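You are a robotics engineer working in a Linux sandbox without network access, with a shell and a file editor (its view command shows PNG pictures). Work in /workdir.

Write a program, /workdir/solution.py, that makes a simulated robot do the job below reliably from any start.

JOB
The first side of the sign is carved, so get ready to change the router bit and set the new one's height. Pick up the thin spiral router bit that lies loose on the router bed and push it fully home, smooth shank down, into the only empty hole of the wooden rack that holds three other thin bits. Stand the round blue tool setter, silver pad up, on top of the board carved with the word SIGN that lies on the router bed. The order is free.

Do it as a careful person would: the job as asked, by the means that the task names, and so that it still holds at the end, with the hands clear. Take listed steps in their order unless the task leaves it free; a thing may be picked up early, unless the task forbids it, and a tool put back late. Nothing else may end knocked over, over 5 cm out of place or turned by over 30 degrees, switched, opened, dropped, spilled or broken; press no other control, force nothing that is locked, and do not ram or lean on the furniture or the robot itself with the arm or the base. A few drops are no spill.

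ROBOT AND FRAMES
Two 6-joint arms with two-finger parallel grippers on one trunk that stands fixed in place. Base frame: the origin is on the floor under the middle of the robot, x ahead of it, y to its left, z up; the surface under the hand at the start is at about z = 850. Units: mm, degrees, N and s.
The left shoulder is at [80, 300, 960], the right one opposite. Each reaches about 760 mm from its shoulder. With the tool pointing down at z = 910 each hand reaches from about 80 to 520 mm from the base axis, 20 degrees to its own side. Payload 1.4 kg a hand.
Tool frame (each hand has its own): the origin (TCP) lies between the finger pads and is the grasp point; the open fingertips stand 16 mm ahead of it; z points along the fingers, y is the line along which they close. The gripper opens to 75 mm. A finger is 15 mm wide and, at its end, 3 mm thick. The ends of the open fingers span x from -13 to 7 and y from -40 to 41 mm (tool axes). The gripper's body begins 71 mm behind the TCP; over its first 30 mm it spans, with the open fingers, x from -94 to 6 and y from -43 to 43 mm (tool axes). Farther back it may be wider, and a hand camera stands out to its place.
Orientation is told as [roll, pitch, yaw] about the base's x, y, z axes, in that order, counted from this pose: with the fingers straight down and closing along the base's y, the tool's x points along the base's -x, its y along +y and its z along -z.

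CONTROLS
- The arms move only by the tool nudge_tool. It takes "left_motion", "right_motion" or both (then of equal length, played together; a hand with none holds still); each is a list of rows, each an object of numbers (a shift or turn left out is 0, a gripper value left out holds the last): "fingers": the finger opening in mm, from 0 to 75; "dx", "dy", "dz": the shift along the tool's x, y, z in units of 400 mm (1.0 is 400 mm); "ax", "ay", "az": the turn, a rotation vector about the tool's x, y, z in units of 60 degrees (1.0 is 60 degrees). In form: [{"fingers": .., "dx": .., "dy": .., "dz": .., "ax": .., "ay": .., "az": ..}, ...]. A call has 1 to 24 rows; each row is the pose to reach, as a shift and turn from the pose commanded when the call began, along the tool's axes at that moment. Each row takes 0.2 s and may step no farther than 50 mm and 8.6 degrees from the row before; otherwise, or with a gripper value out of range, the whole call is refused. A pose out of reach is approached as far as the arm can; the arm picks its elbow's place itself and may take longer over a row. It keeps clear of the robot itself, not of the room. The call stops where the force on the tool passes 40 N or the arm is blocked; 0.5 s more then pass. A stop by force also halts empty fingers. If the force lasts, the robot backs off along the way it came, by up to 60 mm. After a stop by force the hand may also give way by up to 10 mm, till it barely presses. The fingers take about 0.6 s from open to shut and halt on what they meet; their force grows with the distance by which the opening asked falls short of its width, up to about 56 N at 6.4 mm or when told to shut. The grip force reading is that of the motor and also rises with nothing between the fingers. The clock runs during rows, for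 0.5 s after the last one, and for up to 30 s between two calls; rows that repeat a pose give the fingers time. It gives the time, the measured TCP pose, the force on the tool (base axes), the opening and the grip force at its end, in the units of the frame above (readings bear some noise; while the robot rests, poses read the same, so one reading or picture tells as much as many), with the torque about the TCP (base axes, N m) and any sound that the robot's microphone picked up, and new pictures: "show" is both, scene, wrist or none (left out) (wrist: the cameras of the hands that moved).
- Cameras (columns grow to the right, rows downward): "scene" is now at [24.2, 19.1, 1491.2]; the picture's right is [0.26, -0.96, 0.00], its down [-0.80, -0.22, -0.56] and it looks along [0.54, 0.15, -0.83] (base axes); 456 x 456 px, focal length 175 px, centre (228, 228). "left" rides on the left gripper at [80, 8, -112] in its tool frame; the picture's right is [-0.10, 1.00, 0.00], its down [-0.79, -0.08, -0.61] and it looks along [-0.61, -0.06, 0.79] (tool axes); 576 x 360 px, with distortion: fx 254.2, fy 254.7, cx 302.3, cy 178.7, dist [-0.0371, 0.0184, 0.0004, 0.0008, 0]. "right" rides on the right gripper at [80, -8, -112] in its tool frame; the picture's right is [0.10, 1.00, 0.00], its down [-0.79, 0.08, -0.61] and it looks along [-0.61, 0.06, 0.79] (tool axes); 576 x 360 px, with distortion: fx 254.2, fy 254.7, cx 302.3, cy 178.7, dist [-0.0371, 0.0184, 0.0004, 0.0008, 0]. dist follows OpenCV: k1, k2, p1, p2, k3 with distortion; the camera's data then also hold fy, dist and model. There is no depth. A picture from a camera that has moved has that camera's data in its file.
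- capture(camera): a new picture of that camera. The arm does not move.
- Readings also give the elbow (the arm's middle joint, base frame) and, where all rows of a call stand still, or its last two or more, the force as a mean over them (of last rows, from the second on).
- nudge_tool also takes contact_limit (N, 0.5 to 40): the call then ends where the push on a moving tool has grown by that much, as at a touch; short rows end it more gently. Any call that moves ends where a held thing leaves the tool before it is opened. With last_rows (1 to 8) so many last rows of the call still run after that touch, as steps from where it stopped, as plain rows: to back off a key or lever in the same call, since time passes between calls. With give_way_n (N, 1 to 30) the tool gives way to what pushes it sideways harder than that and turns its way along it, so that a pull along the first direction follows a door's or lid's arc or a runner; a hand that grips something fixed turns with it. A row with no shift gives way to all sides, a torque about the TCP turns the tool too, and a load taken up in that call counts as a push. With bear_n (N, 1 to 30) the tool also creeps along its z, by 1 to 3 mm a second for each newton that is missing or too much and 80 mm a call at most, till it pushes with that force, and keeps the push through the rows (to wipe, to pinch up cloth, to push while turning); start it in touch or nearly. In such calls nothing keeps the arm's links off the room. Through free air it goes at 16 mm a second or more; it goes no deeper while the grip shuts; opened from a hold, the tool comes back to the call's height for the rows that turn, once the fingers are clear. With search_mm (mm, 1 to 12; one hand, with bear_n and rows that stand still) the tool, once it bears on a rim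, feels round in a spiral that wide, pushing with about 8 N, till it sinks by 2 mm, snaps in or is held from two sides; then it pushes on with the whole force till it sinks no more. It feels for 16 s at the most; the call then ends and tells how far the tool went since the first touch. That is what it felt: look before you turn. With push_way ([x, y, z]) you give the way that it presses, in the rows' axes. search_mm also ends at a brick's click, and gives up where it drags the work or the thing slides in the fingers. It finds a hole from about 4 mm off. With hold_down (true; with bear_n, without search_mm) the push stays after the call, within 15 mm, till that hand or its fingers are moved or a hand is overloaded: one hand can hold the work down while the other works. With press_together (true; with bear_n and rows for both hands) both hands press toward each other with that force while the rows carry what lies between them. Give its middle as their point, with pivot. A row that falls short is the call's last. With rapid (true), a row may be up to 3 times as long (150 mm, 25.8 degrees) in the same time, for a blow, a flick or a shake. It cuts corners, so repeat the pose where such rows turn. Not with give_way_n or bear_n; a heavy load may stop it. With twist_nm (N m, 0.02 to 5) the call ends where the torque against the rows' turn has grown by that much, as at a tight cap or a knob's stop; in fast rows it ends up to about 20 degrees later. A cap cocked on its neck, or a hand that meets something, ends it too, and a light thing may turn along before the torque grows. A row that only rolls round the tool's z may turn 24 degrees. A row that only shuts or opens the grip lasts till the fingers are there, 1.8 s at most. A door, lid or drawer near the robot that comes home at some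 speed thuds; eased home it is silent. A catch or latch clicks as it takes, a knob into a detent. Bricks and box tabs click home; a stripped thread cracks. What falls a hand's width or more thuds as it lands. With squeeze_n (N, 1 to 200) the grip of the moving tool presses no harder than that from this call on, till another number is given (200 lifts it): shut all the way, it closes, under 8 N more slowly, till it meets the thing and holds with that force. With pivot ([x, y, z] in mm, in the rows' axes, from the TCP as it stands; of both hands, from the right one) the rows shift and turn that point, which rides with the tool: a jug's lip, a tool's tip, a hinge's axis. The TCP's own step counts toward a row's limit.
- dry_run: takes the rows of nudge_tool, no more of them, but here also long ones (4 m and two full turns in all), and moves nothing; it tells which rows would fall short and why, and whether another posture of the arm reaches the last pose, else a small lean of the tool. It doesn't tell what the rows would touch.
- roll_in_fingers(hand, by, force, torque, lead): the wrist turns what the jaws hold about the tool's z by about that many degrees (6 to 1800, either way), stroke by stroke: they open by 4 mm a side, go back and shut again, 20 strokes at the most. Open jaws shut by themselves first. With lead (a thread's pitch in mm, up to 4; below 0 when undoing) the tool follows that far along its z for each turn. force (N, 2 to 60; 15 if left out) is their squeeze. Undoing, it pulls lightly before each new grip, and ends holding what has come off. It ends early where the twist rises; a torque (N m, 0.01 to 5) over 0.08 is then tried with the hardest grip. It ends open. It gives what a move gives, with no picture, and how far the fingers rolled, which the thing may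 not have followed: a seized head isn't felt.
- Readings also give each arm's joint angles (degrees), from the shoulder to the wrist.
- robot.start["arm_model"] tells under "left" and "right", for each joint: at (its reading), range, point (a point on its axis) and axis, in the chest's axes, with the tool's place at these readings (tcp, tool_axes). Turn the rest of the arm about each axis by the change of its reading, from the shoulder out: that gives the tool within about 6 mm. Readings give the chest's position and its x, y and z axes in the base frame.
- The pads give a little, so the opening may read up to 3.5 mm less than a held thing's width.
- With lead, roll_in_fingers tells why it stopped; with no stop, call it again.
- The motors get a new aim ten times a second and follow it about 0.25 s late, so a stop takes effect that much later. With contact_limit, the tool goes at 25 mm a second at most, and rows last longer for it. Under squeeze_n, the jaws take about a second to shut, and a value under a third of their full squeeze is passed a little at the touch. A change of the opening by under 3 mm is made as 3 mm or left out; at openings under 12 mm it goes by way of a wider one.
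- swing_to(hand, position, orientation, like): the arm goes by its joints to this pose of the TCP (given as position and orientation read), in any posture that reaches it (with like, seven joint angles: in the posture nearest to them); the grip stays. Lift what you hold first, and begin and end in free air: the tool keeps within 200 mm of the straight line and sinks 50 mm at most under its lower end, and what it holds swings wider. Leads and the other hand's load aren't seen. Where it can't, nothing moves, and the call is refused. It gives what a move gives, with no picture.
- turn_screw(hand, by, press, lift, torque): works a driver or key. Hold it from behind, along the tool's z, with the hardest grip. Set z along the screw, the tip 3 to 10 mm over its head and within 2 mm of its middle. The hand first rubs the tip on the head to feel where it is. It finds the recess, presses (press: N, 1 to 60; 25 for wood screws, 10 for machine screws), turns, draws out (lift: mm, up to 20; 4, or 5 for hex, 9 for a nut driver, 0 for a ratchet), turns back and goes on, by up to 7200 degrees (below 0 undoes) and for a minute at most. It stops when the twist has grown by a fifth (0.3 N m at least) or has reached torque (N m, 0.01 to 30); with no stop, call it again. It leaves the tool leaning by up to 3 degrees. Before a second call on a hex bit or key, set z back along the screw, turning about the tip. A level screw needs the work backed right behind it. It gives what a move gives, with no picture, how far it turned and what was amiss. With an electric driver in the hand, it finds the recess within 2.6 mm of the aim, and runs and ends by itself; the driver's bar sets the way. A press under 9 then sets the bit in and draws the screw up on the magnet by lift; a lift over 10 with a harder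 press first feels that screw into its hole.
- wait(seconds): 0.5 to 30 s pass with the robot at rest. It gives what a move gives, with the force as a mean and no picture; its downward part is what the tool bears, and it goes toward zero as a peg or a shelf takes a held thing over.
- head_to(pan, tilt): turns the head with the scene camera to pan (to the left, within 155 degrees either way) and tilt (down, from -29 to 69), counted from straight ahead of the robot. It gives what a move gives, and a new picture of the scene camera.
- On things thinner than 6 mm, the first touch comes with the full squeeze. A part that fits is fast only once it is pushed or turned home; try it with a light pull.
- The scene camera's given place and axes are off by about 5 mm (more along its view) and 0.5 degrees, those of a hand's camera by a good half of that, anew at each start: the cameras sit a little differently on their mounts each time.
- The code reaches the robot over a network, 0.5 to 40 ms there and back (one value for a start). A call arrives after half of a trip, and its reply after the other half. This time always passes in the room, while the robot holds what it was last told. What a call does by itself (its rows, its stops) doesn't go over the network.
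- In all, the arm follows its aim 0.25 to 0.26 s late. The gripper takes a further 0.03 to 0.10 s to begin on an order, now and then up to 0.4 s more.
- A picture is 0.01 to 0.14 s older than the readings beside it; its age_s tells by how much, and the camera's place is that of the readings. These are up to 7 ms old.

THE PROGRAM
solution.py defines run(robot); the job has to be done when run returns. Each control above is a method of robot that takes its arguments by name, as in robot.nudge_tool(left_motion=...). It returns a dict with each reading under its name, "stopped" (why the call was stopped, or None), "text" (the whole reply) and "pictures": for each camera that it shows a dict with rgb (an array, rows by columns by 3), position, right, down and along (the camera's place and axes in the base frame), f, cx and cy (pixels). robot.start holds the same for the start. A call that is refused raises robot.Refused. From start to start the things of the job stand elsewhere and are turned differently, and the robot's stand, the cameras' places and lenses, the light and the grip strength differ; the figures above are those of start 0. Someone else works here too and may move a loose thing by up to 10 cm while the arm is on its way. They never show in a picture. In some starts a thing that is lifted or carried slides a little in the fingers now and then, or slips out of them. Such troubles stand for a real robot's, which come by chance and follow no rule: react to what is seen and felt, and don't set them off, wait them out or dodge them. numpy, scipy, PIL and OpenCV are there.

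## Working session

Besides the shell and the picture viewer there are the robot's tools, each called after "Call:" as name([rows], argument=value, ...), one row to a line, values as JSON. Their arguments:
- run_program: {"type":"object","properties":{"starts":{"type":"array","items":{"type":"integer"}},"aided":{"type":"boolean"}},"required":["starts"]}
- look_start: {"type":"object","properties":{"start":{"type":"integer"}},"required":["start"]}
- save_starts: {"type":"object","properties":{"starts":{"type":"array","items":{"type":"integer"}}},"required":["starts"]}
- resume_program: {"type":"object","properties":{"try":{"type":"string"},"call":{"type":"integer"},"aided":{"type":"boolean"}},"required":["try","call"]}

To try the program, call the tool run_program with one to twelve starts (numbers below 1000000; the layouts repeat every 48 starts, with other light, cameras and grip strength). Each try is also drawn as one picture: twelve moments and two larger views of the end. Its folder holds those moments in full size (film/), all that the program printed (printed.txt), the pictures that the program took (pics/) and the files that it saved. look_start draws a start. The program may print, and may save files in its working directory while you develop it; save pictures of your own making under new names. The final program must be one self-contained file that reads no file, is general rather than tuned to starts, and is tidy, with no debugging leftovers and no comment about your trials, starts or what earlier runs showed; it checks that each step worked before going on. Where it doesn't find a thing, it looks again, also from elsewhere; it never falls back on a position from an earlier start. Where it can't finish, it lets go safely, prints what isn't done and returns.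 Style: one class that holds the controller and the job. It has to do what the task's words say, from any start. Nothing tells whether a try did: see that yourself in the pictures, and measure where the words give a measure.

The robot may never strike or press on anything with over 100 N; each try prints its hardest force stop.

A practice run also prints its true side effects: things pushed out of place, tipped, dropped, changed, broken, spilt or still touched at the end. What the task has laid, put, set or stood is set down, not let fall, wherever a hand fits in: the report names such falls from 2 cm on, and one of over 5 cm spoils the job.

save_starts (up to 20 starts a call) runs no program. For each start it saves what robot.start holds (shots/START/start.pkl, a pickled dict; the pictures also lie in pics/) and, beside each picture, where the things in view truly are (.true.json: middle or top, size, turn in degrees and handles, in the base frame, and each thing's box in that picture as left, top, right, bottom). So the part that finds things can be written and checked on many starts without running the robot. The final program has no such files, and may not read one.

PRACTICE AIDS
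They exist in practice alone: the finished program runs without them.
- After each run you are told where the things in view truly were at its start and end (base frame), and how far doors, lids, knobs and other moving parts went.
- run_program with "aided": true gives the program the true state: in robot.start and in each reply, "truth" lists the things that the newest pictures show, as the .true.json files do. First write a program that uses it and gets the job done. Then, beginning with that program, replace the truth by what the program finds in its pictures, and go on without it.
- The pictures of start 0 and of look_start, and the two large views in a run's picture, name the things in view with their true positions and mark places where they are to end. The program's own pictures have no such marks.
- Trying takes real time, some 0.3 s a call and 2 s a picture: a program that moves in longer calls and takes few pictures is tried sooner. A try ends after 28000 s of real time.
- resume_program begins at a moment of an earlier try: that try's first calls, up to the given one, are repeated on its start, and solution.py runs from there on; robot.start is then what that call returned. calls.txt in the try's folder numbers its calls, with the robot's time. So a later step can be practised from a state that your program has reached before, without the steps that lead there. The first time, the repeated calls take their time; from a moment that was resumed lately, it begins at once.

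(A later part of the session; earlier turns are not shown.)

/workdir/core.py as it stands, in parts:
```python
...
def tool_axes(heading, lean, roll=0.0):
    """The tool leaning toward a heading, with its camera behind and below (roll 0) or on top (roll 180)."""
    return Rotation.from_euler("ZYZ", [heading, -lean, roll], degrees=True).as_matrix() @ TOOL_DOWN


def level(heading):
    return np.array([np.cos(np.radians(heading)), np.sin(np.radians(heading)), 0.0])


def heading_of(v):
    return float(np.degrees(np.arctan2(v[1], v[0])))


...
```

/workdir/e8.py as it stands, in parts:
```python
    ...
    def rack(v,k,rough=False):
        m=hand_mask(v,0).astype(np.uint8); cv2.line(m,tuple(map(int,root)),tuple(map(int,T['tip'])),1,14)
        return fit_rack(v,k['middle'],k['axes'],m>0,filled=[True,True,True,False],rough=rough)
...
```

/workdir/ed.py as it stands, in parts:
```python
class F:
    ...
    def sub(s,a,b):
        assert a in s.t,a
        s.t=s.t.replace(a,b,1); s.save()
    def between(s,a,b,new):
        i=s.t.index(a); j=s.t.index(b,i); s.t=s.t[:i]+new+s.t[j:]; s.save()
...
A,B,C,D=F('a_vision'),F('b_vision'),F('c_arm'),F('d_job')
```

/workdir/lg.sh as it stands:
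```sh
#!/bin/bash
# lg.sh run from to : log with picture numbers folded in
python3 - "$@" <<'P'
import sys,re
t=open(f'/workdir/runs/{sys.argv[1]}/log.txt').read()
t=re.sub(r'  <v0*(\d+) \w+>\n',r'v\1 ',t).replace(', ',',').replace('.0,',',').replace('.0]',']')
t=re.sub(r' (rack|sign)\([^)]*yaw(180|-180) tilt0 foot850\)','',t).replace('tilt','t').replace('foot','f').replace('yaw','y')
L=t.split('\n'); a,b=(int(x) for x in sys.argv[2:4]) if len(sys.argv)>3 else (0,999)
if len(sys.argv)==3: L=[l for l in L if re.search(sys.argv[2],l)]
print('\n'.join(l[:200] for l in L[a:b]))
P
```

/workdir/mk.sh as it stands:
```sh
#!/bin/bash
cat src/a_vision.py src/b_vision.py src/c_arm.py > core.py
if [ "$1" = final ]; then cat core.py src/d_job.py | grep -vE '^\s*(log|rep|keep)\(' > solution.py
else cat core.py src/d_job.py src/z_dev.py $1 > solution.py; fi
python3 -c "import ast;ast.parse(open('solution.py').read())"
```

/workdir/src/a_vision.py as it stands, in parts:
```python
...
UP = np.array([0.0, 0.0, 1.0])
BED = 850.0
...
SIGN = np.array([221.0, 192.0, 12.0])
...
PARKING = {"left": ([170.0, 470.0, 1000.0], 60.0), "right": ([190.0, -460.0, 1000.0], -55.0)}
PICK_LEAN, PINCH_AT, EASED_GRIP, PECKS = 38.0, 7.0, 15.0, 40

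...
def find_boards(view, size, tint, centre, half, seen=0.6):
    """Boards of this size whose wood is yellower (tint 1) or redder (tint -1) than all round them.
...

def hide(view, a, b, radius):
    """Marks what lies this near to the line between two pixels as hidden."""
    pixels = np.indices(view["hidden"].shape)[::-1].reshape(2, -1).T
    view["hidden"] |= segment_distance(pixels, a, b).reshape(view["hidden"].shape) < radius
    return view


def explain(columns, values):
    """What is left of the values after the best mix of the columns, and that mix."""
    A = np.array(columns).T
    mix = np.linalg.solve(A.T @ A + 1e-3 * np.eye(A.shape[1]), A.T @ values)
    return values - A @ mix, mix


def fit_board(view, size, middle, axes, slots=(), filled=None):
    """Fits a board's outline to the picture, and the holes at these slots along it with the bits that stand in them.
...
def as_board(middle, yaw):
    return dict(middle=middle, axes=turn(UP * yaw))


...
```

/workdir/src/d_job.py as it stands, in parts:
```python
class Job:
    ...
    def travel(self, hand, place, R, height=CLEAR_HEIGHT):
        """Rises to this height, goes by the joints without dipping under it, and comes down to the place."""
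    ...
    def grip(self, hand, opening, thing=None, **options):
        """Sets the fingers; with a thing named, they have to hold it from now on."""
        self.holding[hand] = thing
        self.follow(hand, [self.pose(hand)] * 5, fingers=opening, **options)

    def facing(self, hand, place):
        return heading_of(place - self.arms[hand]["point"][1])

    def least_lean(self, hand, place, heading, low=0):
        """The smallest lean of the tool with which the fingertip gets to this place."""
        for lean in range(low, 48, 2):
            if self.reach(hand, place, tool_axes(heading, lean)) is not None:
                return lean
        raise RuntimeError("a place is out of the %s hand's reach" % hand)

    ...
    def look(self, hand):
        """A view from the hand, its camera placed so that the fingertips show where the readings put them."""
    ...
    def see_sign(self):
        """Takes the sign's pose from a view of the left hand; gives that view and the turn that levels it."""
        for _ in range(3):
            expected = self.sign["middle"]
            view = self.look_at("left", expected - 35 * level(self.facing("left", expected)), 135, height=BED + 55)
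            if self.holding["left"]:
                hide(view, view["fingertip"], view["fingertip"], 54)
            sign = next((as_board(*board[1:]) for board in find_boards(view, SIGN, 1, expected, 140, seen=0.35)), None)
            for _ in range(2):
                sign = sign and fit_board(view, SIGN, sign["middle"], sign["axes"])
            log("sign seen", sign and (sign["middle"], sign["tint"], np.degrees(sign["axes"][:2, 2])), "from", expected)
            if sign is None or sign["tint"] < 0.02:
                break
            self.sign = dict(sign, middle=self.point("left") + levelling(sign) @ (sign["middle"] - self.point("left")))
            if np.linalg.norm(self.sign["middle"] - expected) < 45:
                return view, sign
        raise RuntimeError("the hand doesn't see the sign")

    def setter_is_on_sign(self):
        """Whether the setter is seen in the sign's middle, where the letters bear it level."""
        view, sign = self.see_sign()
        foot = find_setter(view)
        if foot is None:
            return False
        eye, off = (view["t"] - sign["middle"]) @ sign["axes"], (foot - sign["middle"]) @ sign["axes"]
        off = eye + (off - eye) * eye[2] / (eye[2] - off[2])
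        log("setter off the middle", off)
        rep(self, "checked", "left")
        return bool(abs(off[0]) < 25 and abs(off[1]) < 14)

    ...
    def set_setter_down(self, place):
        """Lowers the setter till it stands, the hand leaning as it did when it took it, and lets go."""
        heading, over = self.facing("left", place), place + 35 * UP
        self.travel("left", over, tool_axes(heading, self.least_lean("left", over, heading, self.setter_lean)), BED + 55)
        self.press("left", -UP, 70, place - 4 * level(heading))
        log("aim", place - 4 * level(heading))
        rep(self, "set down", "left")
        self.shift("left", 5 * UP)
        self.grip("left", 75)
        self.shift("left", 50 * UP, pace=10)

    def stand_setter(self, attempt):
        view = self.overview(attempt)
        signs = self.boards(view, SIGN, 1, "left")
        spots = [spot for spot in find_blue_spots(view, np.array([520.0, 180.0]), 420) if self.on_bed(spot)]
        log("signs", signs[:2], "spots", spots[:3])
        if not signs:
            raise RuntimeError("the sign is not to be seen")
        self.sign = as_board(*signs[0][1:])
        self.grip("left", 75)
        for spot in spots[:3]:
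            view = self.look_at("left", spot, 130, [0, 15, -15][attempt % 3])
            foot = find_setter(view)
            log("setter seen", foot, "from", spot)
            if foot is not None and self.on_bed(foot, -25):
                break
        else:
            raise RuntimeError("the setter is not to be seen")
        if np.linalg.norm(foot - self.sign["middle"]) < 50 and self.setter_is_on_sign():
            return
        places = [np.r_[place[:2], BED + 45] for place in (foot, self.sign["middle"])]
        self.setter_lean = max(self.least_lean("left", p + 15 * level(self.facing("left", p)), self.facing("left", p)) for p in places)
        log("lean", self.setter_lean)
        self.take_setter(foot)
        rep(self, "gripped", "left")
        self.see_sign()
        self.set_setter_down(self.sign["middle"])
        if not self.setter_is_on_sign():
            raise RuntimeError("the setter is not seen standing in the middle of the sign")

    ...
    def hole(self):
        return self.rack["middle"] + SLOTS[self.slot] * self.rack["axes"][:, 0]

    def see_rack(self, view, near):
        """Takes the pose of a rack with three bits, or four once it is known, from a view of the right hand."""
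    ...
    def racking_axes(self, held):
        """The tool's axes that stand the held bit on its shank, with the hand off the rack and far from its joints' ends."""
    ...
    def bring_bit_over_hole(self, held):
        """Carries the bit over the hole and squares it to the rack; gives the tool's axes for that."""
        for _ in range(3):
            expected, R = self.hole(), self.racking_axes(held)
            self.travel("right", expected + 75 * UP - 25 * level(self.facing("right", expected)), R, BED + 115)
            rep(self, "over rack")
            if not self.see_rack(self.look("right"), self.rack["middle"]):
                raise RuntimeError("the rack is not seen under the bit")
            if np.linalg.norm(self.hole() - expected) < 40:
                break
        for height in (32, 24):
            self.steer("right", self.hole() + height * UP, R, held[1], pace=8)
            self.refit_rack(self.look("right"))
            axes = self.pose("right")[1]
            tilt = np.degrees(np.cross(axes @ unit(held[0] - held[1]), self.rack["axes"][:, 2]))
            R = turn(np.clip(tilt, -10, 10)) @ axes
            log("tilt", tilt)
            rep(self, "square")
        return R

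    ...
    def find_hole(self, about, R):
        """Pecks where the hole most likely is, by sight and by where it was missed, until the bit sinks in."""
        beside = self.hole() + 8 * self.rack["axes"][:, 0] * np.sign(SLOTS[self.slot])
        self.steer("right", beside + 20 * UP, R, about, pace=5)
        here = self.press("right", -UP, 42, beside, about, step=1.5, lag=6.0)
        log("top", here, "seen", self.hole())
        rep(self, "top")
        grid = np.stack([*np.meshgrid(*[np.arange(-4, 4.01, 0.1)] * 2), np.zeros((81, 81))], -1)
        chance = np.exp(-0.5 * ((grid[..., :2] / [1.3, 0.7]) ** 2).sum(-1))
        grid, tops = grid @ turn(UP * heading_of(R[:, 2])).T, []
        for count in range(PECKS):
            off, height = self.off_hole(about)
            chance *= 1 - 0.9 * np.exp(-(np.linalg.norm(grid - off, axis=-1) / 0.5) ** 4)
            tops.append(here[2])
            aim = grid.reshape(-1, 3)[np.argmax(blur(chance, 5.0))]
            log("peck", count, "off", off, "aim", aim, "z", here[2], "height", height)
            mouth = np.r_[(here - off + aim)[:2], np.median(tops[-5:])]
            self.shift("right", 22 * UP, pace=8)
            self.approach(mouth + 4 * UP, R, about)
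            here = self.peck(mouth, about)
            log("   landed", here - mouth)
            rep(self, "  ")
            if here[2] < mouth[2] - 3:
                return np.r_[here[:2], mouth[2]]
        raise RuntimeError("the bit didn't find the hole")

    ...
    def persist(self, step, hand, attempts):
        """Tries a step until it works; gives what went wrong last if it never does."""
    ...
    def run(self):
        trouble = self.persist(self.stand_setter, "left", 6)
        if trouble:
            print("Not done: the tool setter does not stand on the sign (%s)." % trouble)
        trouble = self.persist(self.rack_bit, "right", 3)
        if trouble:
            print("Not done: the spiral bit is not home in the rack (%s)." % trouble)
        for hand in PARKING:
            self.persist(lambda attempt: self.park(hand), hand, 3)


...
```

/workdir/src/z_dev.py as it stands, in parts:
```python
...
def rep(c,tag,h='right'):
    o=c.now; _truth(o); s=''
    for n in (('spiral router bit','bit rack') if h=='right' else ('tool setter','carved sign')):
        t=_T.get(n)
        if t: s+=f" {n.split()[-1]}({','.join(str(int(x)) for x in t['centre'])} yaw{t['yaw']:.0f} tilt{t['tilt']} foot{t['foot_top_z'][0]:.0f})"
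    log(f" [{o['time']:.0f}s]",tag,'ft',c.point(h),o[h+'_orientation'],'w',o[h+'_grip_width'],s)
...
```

```bash
cd /workdir && cat > e2.py <<'E'
from ed import *
D.sub('''            if self.holding["left"]:
                hide(view, view["fingertip"], view["fingertip"], 54)
            sign = next((as_board(*board[1:]) for board in find_boards(view, SIGN, 1, expected, 140, seen=0.35)), None)
            for _ in range(2):
                sign = sign and fit_board(view, SIGN, sign["middle"], sign["axes"])
''','''            signs = [as_board(middle, yaw + quarter) for _, middle, yaw in find_boards(view, SIGN, 1, expected, 140, seen=0.35)[:1] for quarter in (0, 90)]
            for _ in range(2):
                signs = list(filter(None, (fit_board(view, SIGN, sign["middle"], sign["axes"]) for sign in signs)))
            sign = max(signs, key=lambda sign: sign["tint"], default=None)
''')
D.sub('''        heading, over = self.facing("left", place), place + 35 * UP
        self.travel("left", over, tool_axes(heading, self.least_lean("left", over, heading, self.setter_lean)), BED + 55)
''','''        heading, over = self.facing("left", place), place + 32 * UP
        self.travel("left", over, tool_axes(heading, self.least_lean("left", over, heading, self.setter_lean)), over[2])
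''')
D.sub('''        self.grip("left", 75)
        for spot in spots[:3]:''','''        self.grip("left", 75)
        if self.setter_is_on_sign():
            return
        for spot in spots[:3]:''')
D.sub('''        if np.linalg.norm(foot - self.sign["middle"]) < 50 and self.setter_is_on_sign():
            return
''','')
D.sub('''        self.see_sign()
        self.set_setter_down(self.sign''','''        self.set_setter_down(self.sign''')
A.between('def hide(view','def explain','')
D.between('''        for _ in range(3):
            expected, R = self.hole(), self.racking_axes(held)''','''        for height in (32, 24):''','''        for aside in (0, 40, -40, 0):
            expected, R = self.hole(), self.racking_axes(held)
            self.travel("right", expected + 70 * UP - 40 * level(heading_of(R[:, 2]) + aside), R, BED + 105)
            rep(self, "over rack")
            if self.see_rack(self.look("right"), self.rack["middle"]) and np.linalg.norm(self.hole() - expected) < 40:
                break
        else:
            raise RuntimeError("the rack is not seen under the bit")
''')
D.sub('[1.3, 0.7]','[1.2, 0.6]')
D.sub('1 - 0.9 * np.exp(-(np.linalg.norm(grid - off, axis=-1) / 0.5) ** 4)','1 - 0.7 * np.exp(-(np.linalg.norm(grid - off, axis=-1) / 0.55) ** 2)')
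D.sub('self.persist(self.rack_bit, "right", 3)','self.persist(self.rack_bit, "right", 6)')
A.sub('15.0, 40','15.0, 28')
E
python3 e2.py && cat ed.py && grep -n "def explain" -B6 src/a_vision.py && grep -n "def bring_bit_over_hole" -A22 src/d_job.py && ./mk.sh
```

```text
class F:
    def __init__(s,n): s.n='/workdir/src/'+n+'.py'; s.t=open(s.n).read()
    def sub(s,a,b):
        assert a in s.t,a
        s.t=s.t.replace(a,b,1); s.save()
    def between(s,a,b,new):
        i=s.t.index(a); j=s.t.index(b,i); s.t=s.t[:i]+new+s.t[j:]; s.save()
    def save(s): open(s.n,'w').write(s.t)
A,B,C,D=F('a_vision'),F('b_vision'),F('c_arm'),F('d_job')
131-
132-def segment_distance(points, a, b):
133-    along = np.clip((points - a) @ (b - a) / max((b - a) @ (b - a), 1e-9), 0, 1)
134-    return np.linalg.norm(points - a - along[:, None] * (b - a), axis=1)
135-
136-
137:def explain(columns, values):
473:    def bring_bit_over_hole(self, held):
474-        """Carries the bit over the hole and squares it to the rack; gives the tool's axes for that."""
475-        for aside in (0, 40, -40, 0):
476-            expected, R = self.hole(), self.racking_axes(held)
477-            self.travel("right", expected + 70 * UP - 40 * level(heading_of(R[:, 2]) + aside), R, BED + 105)
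478-            rep(self, "over rack")
479-            if self.see_rack(self.look("right"), self.rack["middle"]) and np.linalg.norm(self.hole() - expected) < 40:
480-                break
481-        else:
482-            raise RuntimeError("the rack is not seen under the bit")
483-        for height in (32, 24):
484-            self.steer("right", self.hole() + height * UP, R, held[1], pace=8)
485-            self.refit_rack(self.look("right"))
486-            axes = self.pose("right")[1]
487-            tilt = np.degrees(np.cross(axes @ unit(held[0] - held[1]), self.rack["axes"][:, 2]))
488-            R = turn(np.clip(tilt, -10, 10)) @ axes
489-            log("tilt", tilt)
490-            rep(self, "square")
491-        return R
492-
493-    def approach(self, place, R, about):
494-        """Brings the bit's end down to a place a little over the rack, in steps that the joints' friction lets through."""
495-        self.steer("right", np.r_[place[:2], max(place[2] + 8, self.point("right", about)[2])], R, about, pace=6)
```

Call:
run_program(starts=[6,10,11,12,13,14,17,43], aided=true)

```text
start 6: the program ran to its end; ended at 919 s after 869 calls; force stops 0; side effects: none; picture: runs/030_start6/film.png
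truly, at the start (base frame, mm): front bit rack hole top [480.0, -278.0, 854.0], turned 180.0 degrees; tool setter middle [528.0, 107.0, 858.0], turned -98.0 degrees; carved sign middle [463.0, 277.0, 856.0], turned 170.0 degrees; engraving router bit middle [480.0, -306.0, 873.0], turned 180.0 degrees; bit rack middle [480.0, -320.0, 860.0], turned 180.0 degrees; ball-nose router bit middle [480.0, -334.0, 873.0], turned 180.0 degrees; tool setter pad middle [528.0, 107.0, 868.0], slid to -0.0 (shut 0.0, open 3.0); forward jog key middle [620.0, -453.0, 903.0], slid to -0.0 (shut 0.0, open 3.0); left jog key middle [645.0, -426.0, 903.0], slid to -0.0 (shut 0.0, open 3.0); locating pin middle [610.0, -125.0, 876.0], turned -90.0 degrees; collet spanner middle [673.0, -348.0, 852.0], turned 0.0 degrees; hold-down clamp middle [661.0, 171.0, 860.0], turned 91.0 degrees; down jog key middle [616.0, -508.0, 903.0], slid to -0.0 (shut 0.0, open 3.0); locating pin middle [640.0, -125.0, 876.0], turned -90.0 degrees; right jog key middle [645.0, -480.0, 903.0], slid to -0.0 (shut 0.0, open 3.0); back jog key middle [670.0, -453.0, 903.0], slid to -0.0 (shut 0.0, open 3.0)
truly, at the end (base frame, mm): spiral router bit middle [479.0, -275.0, 871.0], turned -149.0 degrees; front bit rack hole top [483.0, -278.0, 854.0], turned 179.0 degrees; tool setter middle [464.0, 279.0, 870.0], turned -77.0 degrees; carved sign middle [463.0, 277.0, 856.0], turned 170.0 degrees; fine router bit middle [481.0, -362.0, 873.0], turned 178.0 degrees; ball-nose router bit middle [482.0, -334.0, 873.0], turned 178.0 degrees; bit rack middle [482.0, -320.0, 860.0], turned 179.0 degrees; engraving router bit middle [483.0, -306.0, 873.0], turned 178.0 degrees; tool setter pad middle [464.0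, 279.0, 880.0], slid to -0.0 (shut 0.0, open 3.0); down jog key middle [616.0, -508.0, 903.0], slid to -0.0 (shut 0.0, open 3.0); forward jog key middle [620.0, -453.0, 903.0], slid to -0.0 (shut 0.0, open 3.0)
truly, parts that move: tool setter pad slides from 0 (shut) to 3 (open) mm: -0 at the start, -0 to -0 on the way, -0 at the end; forward jog key slides from 0 (shut) to 3 (open) mm: -0 at the start, -0 to -0 on the way, -0 at the end; left jog key slides from 0 (shut) to 3 (open) mm: -0 at the start, -0 to -0 on the way, -0 at the end; down jog key slides from 0 (shut) to 3 (open) mm: -0 at the start, -0 to -0 on the way, -0 at the end; right jog key slides from 0 (shut) to 3 (open) mm: -0 at the start, -0 to -0 on the way, -0 at the end; back jog key slides from 0 (shut) to 3 (open) mm: -0 at the start, -0 to -0 on the way, -0 at the end; program dial turns from 0 (shut) to 180 (open) degrees: 180 at the start, 180 to 180 on the way, 180 at the end; home key slides from 0 (shut) to 3 (open) mm: -0 at the start, -0 to -0 on the way, -0 at the end
Not done: the spiral bit is not home in the rack (the loose bit is not to be seen).

start 10: the program ran to its end; ended at 477 s after 488 calls; force stops 0; side effects: none; picture: runs/030_start10/film.png
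truly, at the start (base frame, mm): spiral router bit middle [469.0, -180.0, 852.0], turned 90.0 degrees; front bit rack hole top [480.0, -278.0, 854.0], turned 180.0 degrees; tool setter middle [347.0, 77.0, 858.0], turned 142.0 degrees; carved sign middle [452.0, 405.0, 856.0], turned -118.0 degrees; engraving router bit middle [480.0, -306.0, 873.0], turned 180.0 degrees; bit rack middle [480.0, -320.0, 860.0], turned 180.0 degrees; ball-nose router bit middle [480.0, -334.0, 873.0], turned 180.0 degrees; tool setter pad middle [347.0, 77.0, 868.0], slid to -0.0 (shut 0.0, open 3.0); forward jog key middle [620.0, -453.0, 903.0], slid to -0.0 (shut 0.0, open 3.0); locating pin middle [610.0, -125.0, 876.0], turned -90.0 degrees; left jog key middle [645.0, -426.0, 903.0], slid to -0.0 (shut 0.0, open 3.0); collet spanner middle [673.0, -348.0, 852.0], turned 0.0 degrees; hold-down clamp middle [661.0, 171.0, 860.0], turned 91.0 degrees; locating pin middle [640.0, -125.0, 876.0], turned -90.0 degrees; down jog key middle [616.0, -508.0, 903.0], slid to -0.0 (shut 0.0, open 3.0); right jog key middle [645.0, -480.0, 903.0], slid to -0.0 (shut 0.0, open 3.0)
truly, at the end (base frame, mm): spiral router bit middle [482.0, -279.0, 873.0], turned -129.0 degrees; front bit rack hole top [482.0, -279.0, 854.0], turned 179.0 degrees; tool setter middle [455.0, 407.0, 870.0], turned -155.0 degrees; carved sign middle [452.0, 405.0, 856.0], turned -118.0 degrees; tool setter pad middle [455.0, 407.0, 880.0], slid to -0.0 (shut 0.0, open 3.0); fine router bit middle [481.0, -363.0, 873.0], turned 179.0 degrees; ball-nose router bit middle [481.0, -335.0, 873.0], turned 179.0 degrees; bit rack middle [481.0, -321.0, 860.0], turned 179.0 degrees; engraving router bit middle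 [481.0, -307.0, 873.0], turned 179.0 degrees; down jog key middle [616.0, -508.0, 903.0], slid to -0.0 (shut 0.0, open 3.0); forward jog key middle [620.0, -453.0, 903.0], slid to -0.0 (shut 0.0, open 3.0)
truly, parts that move: tool setter pad slides from 0 (shut) to 3 (open) mm: -0 at the start, -0 to -0 on the way, -0 at the end; forward jog key slides from 0 (shut) to 3 (open) mm: -0 at the start, -0 to -0 on the way, -0 at the end; left jog key slides from 0 (shut) to 3 (open) mm: -0 at the start, -0 to -0 on the way, -0 at the end; down jog key slides from 0 (shut) to 3 (open) mm: -0 at the start, -0 to -0 on the way, -0 at the end; right jog key slides from 0 (shut) to 3 (open) mm: -0 at the start, -0 to -0 on the way, -0 at the end; back jog key slides from 0 (shut) to 3 (open) mm: -0 at the start, -0 to -0 on the way, -0 at the end; home key slides from 0 (shut) to 3 (open) mm: -0 at the start, -0 to -0 on the way, -0 at the end; up jog key slides from 0 (shut) to 3 (open) mm: -0 at the start, -0 to -0 on the way, -0 at the end

start 11: the program ran to its end; ended at 237 s after 223 calls; force stops 0; side effects: none; picture: runs/030_start11/film.png
truly, at the start (base frame, mm): spiral router bit middle [469.0, -180.0, 852.0], turned 90.0 degrees; front bit rack hole top [480.0, -278.0, 854.0], turned 180.0 degrees; tool setter middle [565.0, 108.0, 858.0], turned -66.0 degrees; carved sign middle [431.0, 295.0, 856.0], turned 28.0 degrees; engraving router bit middle [480.0, -306.0, 873.0], turned 180.0 degrees; bit rack middle [480.0, -320.0, 860.0], turned 180.0 degrees; ball-nose router bit middle [480.0, -334.0, 873.0], turned 180.0 degrees; tool setter pad middle [565.0, 108.0, 868.0], slid to -0.0 (shut 0.0, open 3.0); forward jog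 key middle [620.0, -453.0, 903.0], slid to -0.0 (shut 0.0, open 3.0); locating pin middle [610.0, -125.0, 876.0], turned -90.0 degrees; collet spanner middle [673.0, -348.0, 852.0], turned 0.0 degrees; hold-down clamp middle [661.0, 171.0, 860.0], turned 91.0 degrees; down jog key middle [616.0, -508.0, 903.0], slid to -0.0 (shut 0.0, open 3.0); locating pin middle [640.0, -125.0, 876.0], turned -90.0 degrees; right jog key middle [645.0, -480.0, 903.0], slid to -0.0 (shut 0.0, open 3.0); back jog key middle [670.0, -453.0, 903.0], slid to -0.0 (shut 0.0, open 3.0)
truly, at the end (base frame, mm): front bit rack hole top [480.0, -278.0, 854.0], turned -180.0 degrees; tool setter middle [431.0, 296.0, 870.0], turned -43.0 degrees; carved sign middle [431.0, 295.0, 856.0], turned 27.0 degrees; fine router bit middle [480.0, -362.0, 873.0], turned -180.0 degrees; tool setter pad middle [431.0, 296.0, 880.0], slid to -0.0 (shut 0.0, open 3.0); ball-nose router bit middle [480.0, -334.0, 873.0], turned -180.0 degrees; bit rack middle [480.0, -320.0, 860.0], turned -180.0 degrees; engraving router bit middle [480.0, -306.0, 873.0], turned -180.0 degrees; down jog key middle [616.0, -508.0, 903.0], slid to -0.0 (shut 0.0, open 3.0); forward jog key middle [620.0, -453.0, 903.0], slid to -0.0 (shut 0.0, open 3.0)
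truly, parts that move: tool setter pad slides from 0 (shut) to 3 (open) mm: -0 at the start, -0 to -0 on the way, -0 at the end; forward jog key slides from 0 (shut) to 3 (open) mm: -0 at the start, -0 to -0 on the way, -0 at the end; down jog key slides from 0 (shut) to 3 (open) mm: -0 at the start, -0 to -0 on the way, -0 at the end; right jog key slides from 0 (shut) to 3 (open) mm: -0 at the start, -0 to -0 on the way, -0 at the end; back jog key slides from 0 (shut) to 3 (open) mm: -0 at the start, -0 to -0 on the way, -0 at the end; up jog key slides from 0 (shut) to 3 (open) mm: -0 at the start, -0 to -0 on the way, -0 at the end; program dial turns from 0 (shut) to 180 (open) degrees: 180 at the start, 180 to 180 on the way, 180 at the end; left jog key slides from 0 (shut) to 3 (open) mm: -0 at the start, -0 to -0 on the way, -0 at the end

start 12: the program ran to its end; ended at 1622 s after 1589 calls; force stops 0; side effects: none; picture: runs/030_start12/film.png
truly, at the start (base frame, mm): spiral router bit middle [469.0, -180.0, 852.0], turned 90.0 degrees; front bit rack hole top [480.0, -278.0, 854.0], turned 180.0 degrees; tool setter middle [511.0, 64.0, 858.0], turned 144.0 degrees; carved sign middle [559.0, 324.0, 856.0], turned -91.0 degrees; engraving router bit middle [480.0, -306.0, 873.0], turned 180.0 degrees; bit rack middle [480.0, -320.0, 860.0], turned 180.0 degrees; ball-nose router bit middle [480.0, -334.0, 873.0], turned 180.0 degrees; tool setter pad middle [511.0, 64.0, 868.0], slid to -0.0 (shut 0.0, open 3.0); forward jog key middle [620.0, -453.0, 903.0], slid to -0.0 (shut 0.0, open 3.0); locating pin middle [610.0, -125.0, 876.0], turned -90.0 degrees; collet spanner middle [673.0, -348.0, 852.0], turned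 0.0 degrees; wing nut middle [659.0, 171.0, 876.0], turned -90.0 degrees; hold-down clamp middle [661.0, 171.0, 860.0], turned 91.0 degrees; locating pin middle [640.0, -125.0, 876.0], turned -90.0 degrees; down jog key middle [616.0, -508.0, 903.0], slid to -0.0 (shut 0.0, open 3.0); right jog key middle [645.0, -480.0, 903.0], slid to -0.0 (shut 0.0, open 3.0)
truly, at the end (base frame, mm): front bit rack hole top [483.0, -279.0, 854.0], turned 179.0 degrees; tool setter middle [560.0, 330.0, 870.0], turned 180.0 degrees; carved sign middle [559.0, 324.0, 856.0], turned -91.0 degrees; fine router bit middle [481.0, -363.0, 873.0], turned 179.0 degrees; ball-nose router bit middle [482.0, -335.0, 873.0], turned 179.0 degrees; bit rack middle [482.0, -321.0, 860.0], turned 179.0 degrees; engraving router bit middle [483.0, -307.0, 873.0], turned -166.0 degrees; down jog key middle [616.0, -508.0, 903.0], slid to -0.0 (shut 0.0, open 3.0); tool setter pad middle [560.0, 330.0, 880.0], slid to -0.0 (shut 0.0, open 3.0); forward jog key middle [620.0, -453.0, 903.0], slid to -0.0 (shut 0.0, open 3.0)
truly, parts that move: tool setter pad slides from 0 (shut) to 3 (open) mm: -0 at the start, -0 to -0 on the way, -0 at the end; forward jog key slides from 0 (shut) to 3 (open) mm: -0 at the start, -0 to -0 on the way, -0 at the end; down jog key slides from 0 (shut) to 3 (open) mm: -0 at the start, -0 to -0 on the way, -0 at the end; right jog key slides from 0 (shut) to 3 (open) mm: -0 at the start, -0 to -0 on the way, -0 at the end; back jog key slides from 0 (shut) to 3 (open) mm: -0 at the start, -0 to -0 on the way, -0 at the end; home key slides from 0 (shut) to 3 (open) mm: -0 at the start, -0 to -0 on the way, -0 at the end; up jog key slides from 0 (shut) to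 3 (open) mm: -0 at the start, -0 to -0 on the way, -0 at the end; left jog key slides from 0 (shut) to 3 (open) mm: -0 at the start, -0 to -0 on the way, -0 at the end
Not done: the spiral bit is not home in the rack (the bit didn't find the hole).

start 13: the program ran to its end; ended at 648 s after 620 calls; force stops 0; side effects: none; picture: runs/030_start13/film.png
truly, at the start (base frame, mm): spiral router bit middle [519.0, -130.0, 852.0], turned 90.0 degrees; front bit rack hole top [530.0, -228.0, 854.0], turned 180.0 degrees; tool setter middle [438.0, 196.0, 858.0], turned -52.0 degrees; carved sign middle [585.0, 446.0, 856.0], turned -164.0 degrees; tool setter pad middle [438.0, 196.0, 868.0], slid to -0.0 (shut 0.0, open 3.0); ball-nose router bit middle [530.0, -284.0, 873.0], turned 180.0 degrees; bit rack middle [530.0, -270.0, 860.0], turned 180.0 degrees; engraving router bit middle [530.0, -256.0, 873.0], turned 180.0 degrees; hold-down clamp middle [711.0, 221.0, 860.0], turned 91.0 degrees; collet spanner middle [723.0, -298.0, 852.0], turned 0.0 degrees; locating pin middle [660.0, -75.0, 876.0], turned -90.0 degrees; locating pin middle [690.0, -75.0, 876.0], turned -90.0 degrees; pin block middle [705.0, -75.0, 860.0], turned -90.0 degrees; locating pin middle [720.0, -75.0, 876.0], turned -90.0 degrees; marker pen middle [794.0, -178.0, 859.0], turned -84.0 degrees; locating pin middle [750.0, -75.0, 876.0], turned -90.0 degrees
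truly, at the end (base frame, mm): front bit rack hole top [528.0, -232.0, 854.0], turned -179.0 degrees; tool setter middle [586.0, 440.0, 870.0], turned -7.0 degrees; carved sign middle [585.0, 446.0, 856.0], turned -164.0 degrees; fine router bit middle [530.0, -316.0, 873.0], turned -179.0 degrees; bit rack middle [529.0, -274.0, 860.0], turned -179.0 degrees; tool setter pad middle [586.0, 440.0, 880.0], slid to -0.0 (shut 0.0, open 3.0)
truly, parts that move: tool setter pad slides from 0 (shut) to 3 (open) mm: -0 at the start, -0 to -0 on the way, -0 at the end; home key slides from 0 (shut) to 3 (open) mm: -0 at the start, -0 to -0 on the way, -0 at the end; program dial turns from 0 (shut) to 180 (open) degrees: 180 at the start, 180 to 180 on the way, 180 at the end; pause key slides from 0 (shut) to 3 (open) mm: -0 at the start, -0 to -0 on the way, -0 at the end; start key slides from 0 (shut) to 3 (open) mm: -0 at the start, -0 to -0 on the way, -0 at the end; down jog key slides from 0 (shut) to 3 (open) mm: -0 at the start, -0 to -0 on the way, -0 at the end; left jog key slides from 0 (shut) to 3 (open) mm: -0 at the start, -0 to -0 on the way, -0 at the end; forward jog key slides from 0 (shut) to 3 (open) mm: -0 at the start, -0 to -0 on the way, -0 at the end

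start 14: the program ran to its end; ended at 284 s after 268 calls; force stops 0; side effects: none; picture: runs/030_start14/film.png
truly, at the start (base frame, mm): spiral router bit middle [469.0, -130.0, 852.0], turned 90.0 degrees; front bit rack hole top [480.0, -228.0, 854.0], turned 180.0 degrees; tool setter middle [525.0, 154.0, 858.0], turned -118.0 degrees; carved sign middle [539.0, 395.0, 856.0], turned -177.0 degrees; ball-nose router bit middle [480.0, -284.0, 873.0], turned 180.0 degrees; fine router bit middle [480.0, -312.0, 873.0], turned 180.0 degrees; bit rack middle [480.0, -270.0, 860.0], turned 180.0 degrees; engraving router bit middle [480.0, -256.0, 873.0], turned 180.0 degrees; tool setter pad middle [525.0, 154.0, 868.0], slid to -0.0 (shut 0.0, open 3.0); forward jog key middle [620.0, -403.0, 903.0], slid to -0.0 (shut 0.0, open 3.0); down jog key middle [616.0, -458.0, 903.0], slid to -0.0 (shut 0.0, open 3.0); hold-down clamp middle [661.0, 221.0, 860.0], turned 91.0 degrees; collet spanner middle [673.0, -298.0, 852.0], turned 0.0 degrees; locating pin middle [610.0, -75.0, 876.0], turned -90.0 degrees; program dial middle [635.0, -515.0, 909.0], turned to 180.0 degrees (shut 0.0, open 180.0); locating pin middle [640.0, -75.0, 876.0], turned -90.0 degrees
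truly, at the end (base frame, mm): front bit rack hole top [471.0, -231.0, 854.0], turned -176.0 degrees; tool setter middle [543.0, 390.0, 870.0], turned -81.0 degrees; carved sign middle [539.0, 395.0, 856.0], turned -177.0 degrees; fine router bit middle [478.0, -315.0, 873.0], turned -176.0 degrees; ball-nose router bit middle [476.0, -287.0, 873.0], turned -176.0 degrees; bit rack middle [474.0, -273.0, 860.0], turned -176.0 degrees; engraving router bit middle [473.0, -259.0, 873.0], turned -176.0 degrees; tool setter pad middle [543.0, 390.0, 880.0], slid to -0.0 (shut 0.0, open 3.0); down jog key middle [616.0, -458.0, 903.0], slid to -0.0 (shut 0.0, open 3.0); forward jog key middle [620.0, -403.0, 903.0], slid to -0.0 (shut 0.0, open 3.0)
truly, parts that move: tool setter pad slides from 0 (shut) to 3 (open) mm: -0 at the start, -0 to -0 on the way, -0 at the end; forward jog key slides from 0 (shut) to 3 (open) mm: -0 at the start, -0 to -0 on the way, -0 at the end; down jog key slides from 0 (shut) to 3 (open) mm: -0 at the start, -0 to -0 on the way, -0 at the end; program dial turns from 0 (shut) to 180 (open) degrees: 180 at the start, 180 to 180 on the way, 180 at the end; home key slides from 0 (shut) to 3 (open) mm: -0 at the start, -0 to -0 on the way, -0 at the end; right jog key slides from 0 (shut) to 3 (open) mm: -0 at the start, -0 to -0 on the way, -0 at the end; up jog key slides from 0 (shut) to 3 (open) mm: -0 at the start, -0 to -0 on the way, -0 at the end; left jog key slides from 0 (shut) to 3 (open) mm: -0 at the start, -0 to -0 on the way, -0 at the end

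start 17: the program ran to its end; ended at 392 s after 368 calls; force stops 0; side effects: none; picture: runs/030_start17/film.png
truly, at the start (base frame, mm): front bit rack hole top [580.0, -278.0, 854.0], turned 180.0 degrees; tool setter middle [443.0, 200.0, 858.0], turned 171.0 degrees; carved sign middle [669.0, 344.0, 856.0], turned 84.0 degrees; tool setter pad middle [443.0, 200.0, 868.0], slid to -0.0 (shut 0.0, open 3.0); bit rack middle [580.0, -320.0, 860.0], turned 180.0 degrees; locating pin middle [710.0, -125.0, 876.0], turned -90.0 degrees; collet spanner middle [773.0, -348.0, 852.0], turned 0.0 degrees; hold-down clamp middle [761.0, 171.0, 860.0], turned 91.0 degrees; pin block middle [755.0, -125.0, 860.0], turned -90.0 degrees
truly, at the end (base frame, mm): front bit rack hole top [573.0, -283.0, 854.0], turned -176.0 degrees; tool setter middle [675.0, 333.0, 870.0], turned -169.0 degrees; carved sign middle [669.0, 344.0, 856.0], turned 84.0 degrees; fine router bit middle [579.0, -367.0, 873.0], turned -176.0 degrees; ball-nose router bit middle [577.0, -339.0, 873.0], turned -176.0 degrees; bit rack middle [576.0, -325.0, 860.0], turned -176.0 degrees
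truly, parts that move: tool setter pad slides from 0 (shut) to 3 (open) mm: -0 at the start, -0 to -0 on the way, -0 at the end; program dial turns from 0 (shut) to 180 (open) degrees: 180 at the start, 180 to 180 on the way, 180 at the end; power switch turns from 0 (shut) to 90 (open) degrees: 0 at the start, 0 to 0 on the way, 0 at the end; emergency stop button slides from 0 (shut) to 8 (open) mm: 0 at the start, 0 to 0 on the way, 0 at the end; down jog key slides from 0 (shut) to 3 (open) mm: -0 at the start, -0 to -0 on the way, -0 at the end; left jog key slides from 0 (shut) to 3 (open) mm: -0 at the start, -0 to -0 on the way, -0 at the end; home key slides from 0 (shut) to 3 (open) mm: -0 at the start, -0 to -0 on the way, -0 at the end; forward jog key slides from 0 (shut) to 3 (open) mm: -0 at the start, -0 to -0 on the way, -0 at the end

start 43: the program ran to its end; ended at 311 s after 278 calls; force stops 0; side effects: none; picture: runs/030_start43/film.png
truly, at the start (base frame, mm): front bit rack hole top [580.0, -278.0, 854.0], turned 180.0 degrees; tool setter middle [483.0, 40.0, 858.0], turned 153.0 degrees; carved sign middle [571.0, 333.0, 856.0], turned 121.0 degrees; bit rack middle [580.0, -320.0, 860.0], turned 180.0 degrees; tool setter pad middle [483.0, 40.0, 868.0], slid to -0.0 (shut 0.0, open 3.0); locating pin middle [710.0, -125.0, 876.0], turned -90.0 degrees; collet spanner middle [773.0, -348.0, 852.0], turned 0.0 degrees; locating pin middle [740.0, -125.0, 876.0], turned -90.0 degrees; wing nut middle [759.0, 171.0, 876.0], turned -90.0 degrees; hold-down clamp middle [761.0, 171.0, 860.0], turned 91.0 degrees; pin block middle [755.0, -125.0, 860.0], turned -90.0 degrees; locating pin middle [770.0, -125.0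, 876.0], turned -90.0 degrees; home key middle [799.0, -453.0, 903.0], slid to -0.0 (shut 0.0, open 3.0)
truly, at the end (base frame, mm): front bit rack hole top [578.0, -281.0, 854.0], turned -179.0 degrees; tool setter middle [572.0, 331.0, 870.0], turned -171.0 degrees; carved sign middle [571.0, 333.0, 856.0], turned 121.0 degrees; fine router bit middle [580.0, -365.0, 873.0], turned -179.0 degrees; ball-nose router bit middle [580.0, -337.0, 873.0], turned -179.0 degrees; engraving router bit middle [579.0, -309.0, 873.0], turned -179.0 degrees; bit rack middle [579.0, -323.0, 860.0], turned -179.0 degrees
truly, parts that move: tool setter pad slides from 0 (shut) to 3 (open) mm: -0 at the start, -0 to -0 on the way, -0 at the end; home key slides from 0 (shut) to 3 (open) mm: -0 at the start, -0 to -0 on the way, -0 at the end; down jog key slides from 0 (shut) to 3 (open) mm: -0 at the start, -0 to -0 on the way, -0 at the end; program dial turns from 0 (shut) to 180 (open) degrees: 180 at the start, 180 to 180 on the way, 180 at the end; pause key slides from 0 (shut) to 3 (open) mm: -0 at the start, -0 to -0 on the way, -0 at the end; power switch turns from 0 (shut) to 90 (open) degrees: 0 at the start, 0 to 0 on the way, 0 at the end; left jog key slides from 0 (shut) to 3 (open) mm: -0 at the start, -0 to -0 on the way, -0 at the end; back jog key slides from 0 (shut) to 3 (open) mm: -0 at the start, -0 to -0 on the way, -0 at the end
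```

```bash
cd /workdir && for s in 6 10 11 12 13 14 17 43; do echo == $s pecks $(grep -c '^peck' runs/030_start$s/log.txt); ./lg.sh 030_start$s 'lying|top ft|TROU|trouble|depth|home|^height|laid|end ft' | cut -c1-150; done
```

```text
== 6 pecks 20
lying [[3.69,-0.08,-5.36],[-24.84,0.03,19.62]]
 [177s] top ft [473.3,-270.8,900.5] [-14.5,46.9,103.5] w 1.4  bit(484,-270,889 y-175 t176 f870)
TROUBLE the right arm stopped: stopped in row 2 (right hand): the held thing left the tool; the commanded pose is now the measured one
 [566s] trouble ft [472.1,-281.1,895.5] [-15,46.2,103.2] w 0.0  bit(479,-275,871 y-149 t90 f869) rack(482,-320,860 y179 t0 f850)
TROUBLE the loose bit is not to be seen
 [638s] trouble ft [354.9,153.4,963.3] [0.1,-27.6,58.9] w 0.0  bit(479,-275,871 y-149 t90 f869) rack(482,-320,860 y179 t0 f850)
TROUBLE the loose bit is not to be seen
 [704s] trouble ft [354.3,153.2,963.1] [0.3,-27.5,58.7] w 0.0  bit(479,-275,871 y-149 t90 f869) rack(482,-320,860 y179 t0 f850)
TROUBLE the loose bit is not to be seen
 [776s] trouble ft [355.3,154.8,960.6] [-0.1,-27.4,59.1] w 0.0  bit(479,-275,871 y-149 t90 f869) rack(482,-320,860 y179 t0 f850)
TROUBLE the loose bit is not to be seen
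 [843s] trouble ft [353.2,152.1,954.7] [0.1,-26.3,58.9] w 0.0  bit(479,-275,871 y-149 t90 f869) rack(482,-320,860 y179 t0 f850)
TROUBLE the loose bit is not to be seen
 [911s] trouble ft [354.1,153.5,961.9] [0.1,-27.1,58.9] w 0.0  bit(479,-275,871 y-149 t90 f869) rack(482,-320,860 y179 t0 f850)
== 10 pecks 3
TROUBLE the left arm stopped: stopped in row 9 (left hand): the held thing left the tool; the commanded pose is now the measured one
 [41s] trouble ft [454.5,281.6,898.3] [0.2,-0.6,-3.7] w 0.0  setter(451,240,858 y176 t0 f850) sign(452,405,856 y-118 t0 f850)
TROUBLE the fingers didn't get round the setter
 [144s] trouble ft [445.3,237.5,858.6] [0.1,-0.6,-9.7] w 74.9  setter(451,240,858 y176 t0 f850) sign(452,405,856 y-118 t0 f850)
TROUBLE the fingers didn't get round the setter
 [244s] trouble ft [445.3,238,858.4] [0,-1.4,-9.6] w 74.9  setter(451,240,858 y176 t0 f850) sign(452,405,856 y-118 t0 f850)
lying [[3.4,0.1,-5.13],[-25,0.27,19.91]]
 [392s] top ft [478.1,-274.6,898.1] [-4.1,49.7,111.4] w 1.5  bit(480,-273,889 y-130 t179 f870)
depth 16.481 [0.33,-0.44,-0.01] -1.794 [1.6,1.5,5.7]
 [460s] home ft [479.3,-280.9,881.6] [-7.1,49.7,109.3] w 1.5  bit(482,-280,873 y-129 t177 f854) rack(482,-321,860 y179 t0 f850)
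height 24.0
 [472s] end ft [479.9,-319.5,956.4] [0.4,-9.1,-2.9] w 75.0  bit(482,-279,873 y-129 t180 f854) rack(481,-321,860 y179 t0 f850)
== 11 pecks 3
lying [[3.89,-0.62,-5.67],[-24.23,-0.39,19.66]]
 [159s] top ft [478.9,-274.2,893.8] [-4.4,48.4,113.8] w 1.5  bit(480,-273,889 y-133 t177 f870)
depth 16.557 [0.61,-0.37,-0.01] -2.402 [0,0.5,8]
 [220s] home ft [479.1,-280.5,877.2] [-4.9,48.1,114] w 1.5  bit(480,-279,873 y-133 t177 f854)
height 24.0
 [233s] end ft [478.6,-320.1,955] [0.3,-9.2,-2.9] w 75.0  bit(481,-278,873 y-133 t180 f854)
== 12 pecks 46
TROUBLE the left arm stopped: stopped in row 5 (left hand): the held thing left the tool; the commanded pose is now the measured one
 [47s] trouble ft [545.9,184.6,876.1] [0.2,-16.6,-14.8] w 0.0  setter(524,104,858 y144 t0 f850) sign(559,324,856 y-91 t0 f850)
lying [[2.91,1.96,-4.84],[-24.87,1.47,20.79]]
 [189s] top ft [481.1,-271.3,898.4] [0.9,47.5,114.9] w 1.1  bit(479,-273,889 y-135 t175 f870)
TROUBLE the right arm stopped: stopped in row 2 (right hand): the held thing left the tool; the commanded pose is now the measured one
 [544s] trouble ft [482.5,-276.7,886.6] [-0.4,46.3,114.3] w 0.0  bit(480,-275,871 y-150 t90 f869)
TROUBLE the loose bit is not to be seen
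 [623s] trouble ft [352.1,154.2,957.7] [-0.2,-27.2,59.3] w 0.0  bit(480,-275,871 y-150 t90 f869)
TROUBLE the loose bit is not to be seen
 [688s] trouble ft [350.8,150.9,957.9] [0.1,-26.5,59.1] w 0.0  bit(480,-275,871 y-150 t90 f869)
TROUBLE the loose bit is not to be seen
 [766s] trouble ft [351.7,153.4,949.6] [0,-26.2,59.1] w 0.0  bit(480,-275,871 y-150 t90 f869)
TROUBLE the loose bit is not to be seen
 [837s] trouble ft [352.5,152.8,956.6] [-0.3,-27,59.4] w 0.0  bit(480,-275,871 y-150 t90 f869)
lying [[-19.57,-0.32,-0],[16.83,-0.85,-2.99]]
 [957s] laid ft [377.7,-213.4,868.6] [-0.7,0.4,-86] w 16.3  bit(387,-218,851 y1 t90 f849)
lying [[4.63,0.85,-5.87],[-24.72,0.43,18.09]]
 [1053s] top ft [482.5,-270.9,898.8] [2.8,50.5,116.4] w 1.5  bit(480,-272,889 y-44 t178 f870)
TROUBLE the bit didn't find the hole
 [1583s] trouble ft [485.5,-280.5,898.2] [-0.1,48.8,114.2] w 1.5  bit(482,-278,889 y-39 t166 f870) rack(482,-321,860 y179 t0 f850)
 [1617s] laid ft [380.5,-220.6,883.7] [0.5,-37.9,14] w 15.9  bit(397,-217,851 y-79 t90 f849) rack(482,-321,860 y179 t0 f850)
== 13 pecks 22
TROUBLE the left arm stopped: stopped in row 3 (left hand): the held thing left the tool; the commanded pose is now the measured one
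 [45s] trouble ft [418.2,122.8,878.8] [0.2,-25.7,-27.9] w 0.0  setter(407,129,858 y-51 t0 f850) sign(585,446,856 y-164 t0 f850)
TROUBLE the left arm stopped: stopped in row 1 (left hand): the held thing left the tool; the commanded pose is now the measured one
 [46s] trouble ft [415.7,123.8,883.3] [0.2,-24.7,-27.9] w 0.0  setter(407,129,858 y-51 t0 f850) sign(585,446,856 y-164 t0 f850)
lying [[5.38,0.3,-6.09],[-24.94,-1.27,16.92]]
 [211s] top ft [526,-209.2,902.7] [-2.3,53.3,118] w 1.6  bit(529,-222,889 y-178 t177 f870)
depth 10.251 [0.9,-1.63,0.01] 0.199 [0.5,0.5,4.9]
 [632s] home ft [526,-220.8,893.2] [-6.7,52.9,114.6] w 1.6  bit(529,-232,879 y-177 t174 f860) rack(530,-273,860 y-179 t0 f850)
height 23.0
 [644s] end ft [520.2,-260.4,963.6] [0.2,-15.5,5.2] w 74.9  bit(529,-231,873 y-174 t180 f854) rack(529,-274,860 y-179 t0 f850)
== 14 pecks 4
lying [[4.09,0.71,-5.22],[-25.95,-1.18,18.24]]
 [173s] top ft [472.9,-210.7,900.6] [-7.6,52.8,117] w 1.4  bit(482,-222,889 y-122 t178 f870)
depth 12.399 [0.57,-0.23,0.01] -2.516 [0.9,1.3,9]
 [267s] home ft [463.4,-220.6,889] [-9.5,51.2,116.1] w 1.4  bit(471,-232,877 y-121 t175 f858) rack(474,-273,860 y-176 t0 f850)
height 23.0
 [278s] end ft [480.8,-256.5,960.3] [0.6,-7.9,5.6] w 74.8  bit(471,-231,873 y-120 t179 f854) rack(474,-273,860 y-176 t0 f850)
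== 17 pecks 4
lying [[4.07,1.39,-5.65],[-24.47,0.95,19.16]]
 [156s] top ft [578.2,-263,896.6] [-5.8,47,110.2] w 1.6  bit(578,-267,889 y-135 t173 f870)
depth 8.713 [1,-1.31,0] -3.917 [3.3,2.4,3.1]
 [215s] home ft [580.4,-280.4,888.5] [-6.5,48.2,109.6] w 1.6  bit(580,-282,881 y-135 t172 f862)
TROUBLE the bit didn't go down the hole
 [215s] trouble ft [580.4,-280.4,888.5] [-6.5,48.2,109.6] w 1.6  bit(580,-282,881 y-135 t172 f862)
 [248s] laid ft [483.2,-217.2,887.1] [1.2,-38.2,10.6] w 15.9  bit(493,-220,851 y99 t90 f849) rack(576,-323,860 y-175 t0 f850)
lying [[4.79,1.53,-6.2],[-24.08,0.82,18.46]]
 [336s] top ft [570.2,-266.6,897] [-5.1,47.6,110.6] w 1.4  bit(570,-270,889 y-135 t174 f870) rack(577,-323,860 y-176 t0 f850)
depth 14.814 [0.62,0.11,0.02] -3.312 [5,1.8,7.4]
 [375s] home ft [572.7,-279.4,882.1] [-9.3,48.8,107.6] w 1.4  bit(573,-283,875 y-133 t175 f856) rack(577,-324,861 y-176 t2 f850)
height 24.0
 [387s] end ft [559.2,-325.6,949.3] [0.6,-20.5,12.9] w 75.0  bit(573,-283,873 y-108 t180 f854) rack(576,-325,860 y-176 t0 f850)
== 43 pecks 5
TROUBLE the fingers didn't get astride the bit
 [96s] trouble ft [563,-178.9,854.5] [0.1,-38.5,1.7] w 26.0  bit(514,-109,851 y-116 t90 f849)
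lying [[4.84,0.54,-6.59],[-22.98,-0.11,18.88]]
 [173s] top ft [579.4,-266.1,901.9] [-4.9,52,110.1] w 1.3  bit(580,-273,889 y-44 t177 f870)
depth 16.262 [0.28,-0.12,0] -3.662 [2.8,3.3,6.3]
 [292s] home ft [577.8,-276.3,886.2] [-4.9,50.7,110.3] w 1.3  bit(578,-281,874 y-41 t176 f855) rack(579,-323,860 y-179 t0 f850)
height 23.0
 [305s] end ft [560.2,-323.7,953.5] [0.6,-19.9,12.8] w 75.0  bit(579,-280,873 y-41 t180 f854) rack(579,-323,860 y-179 t0 f850)
```

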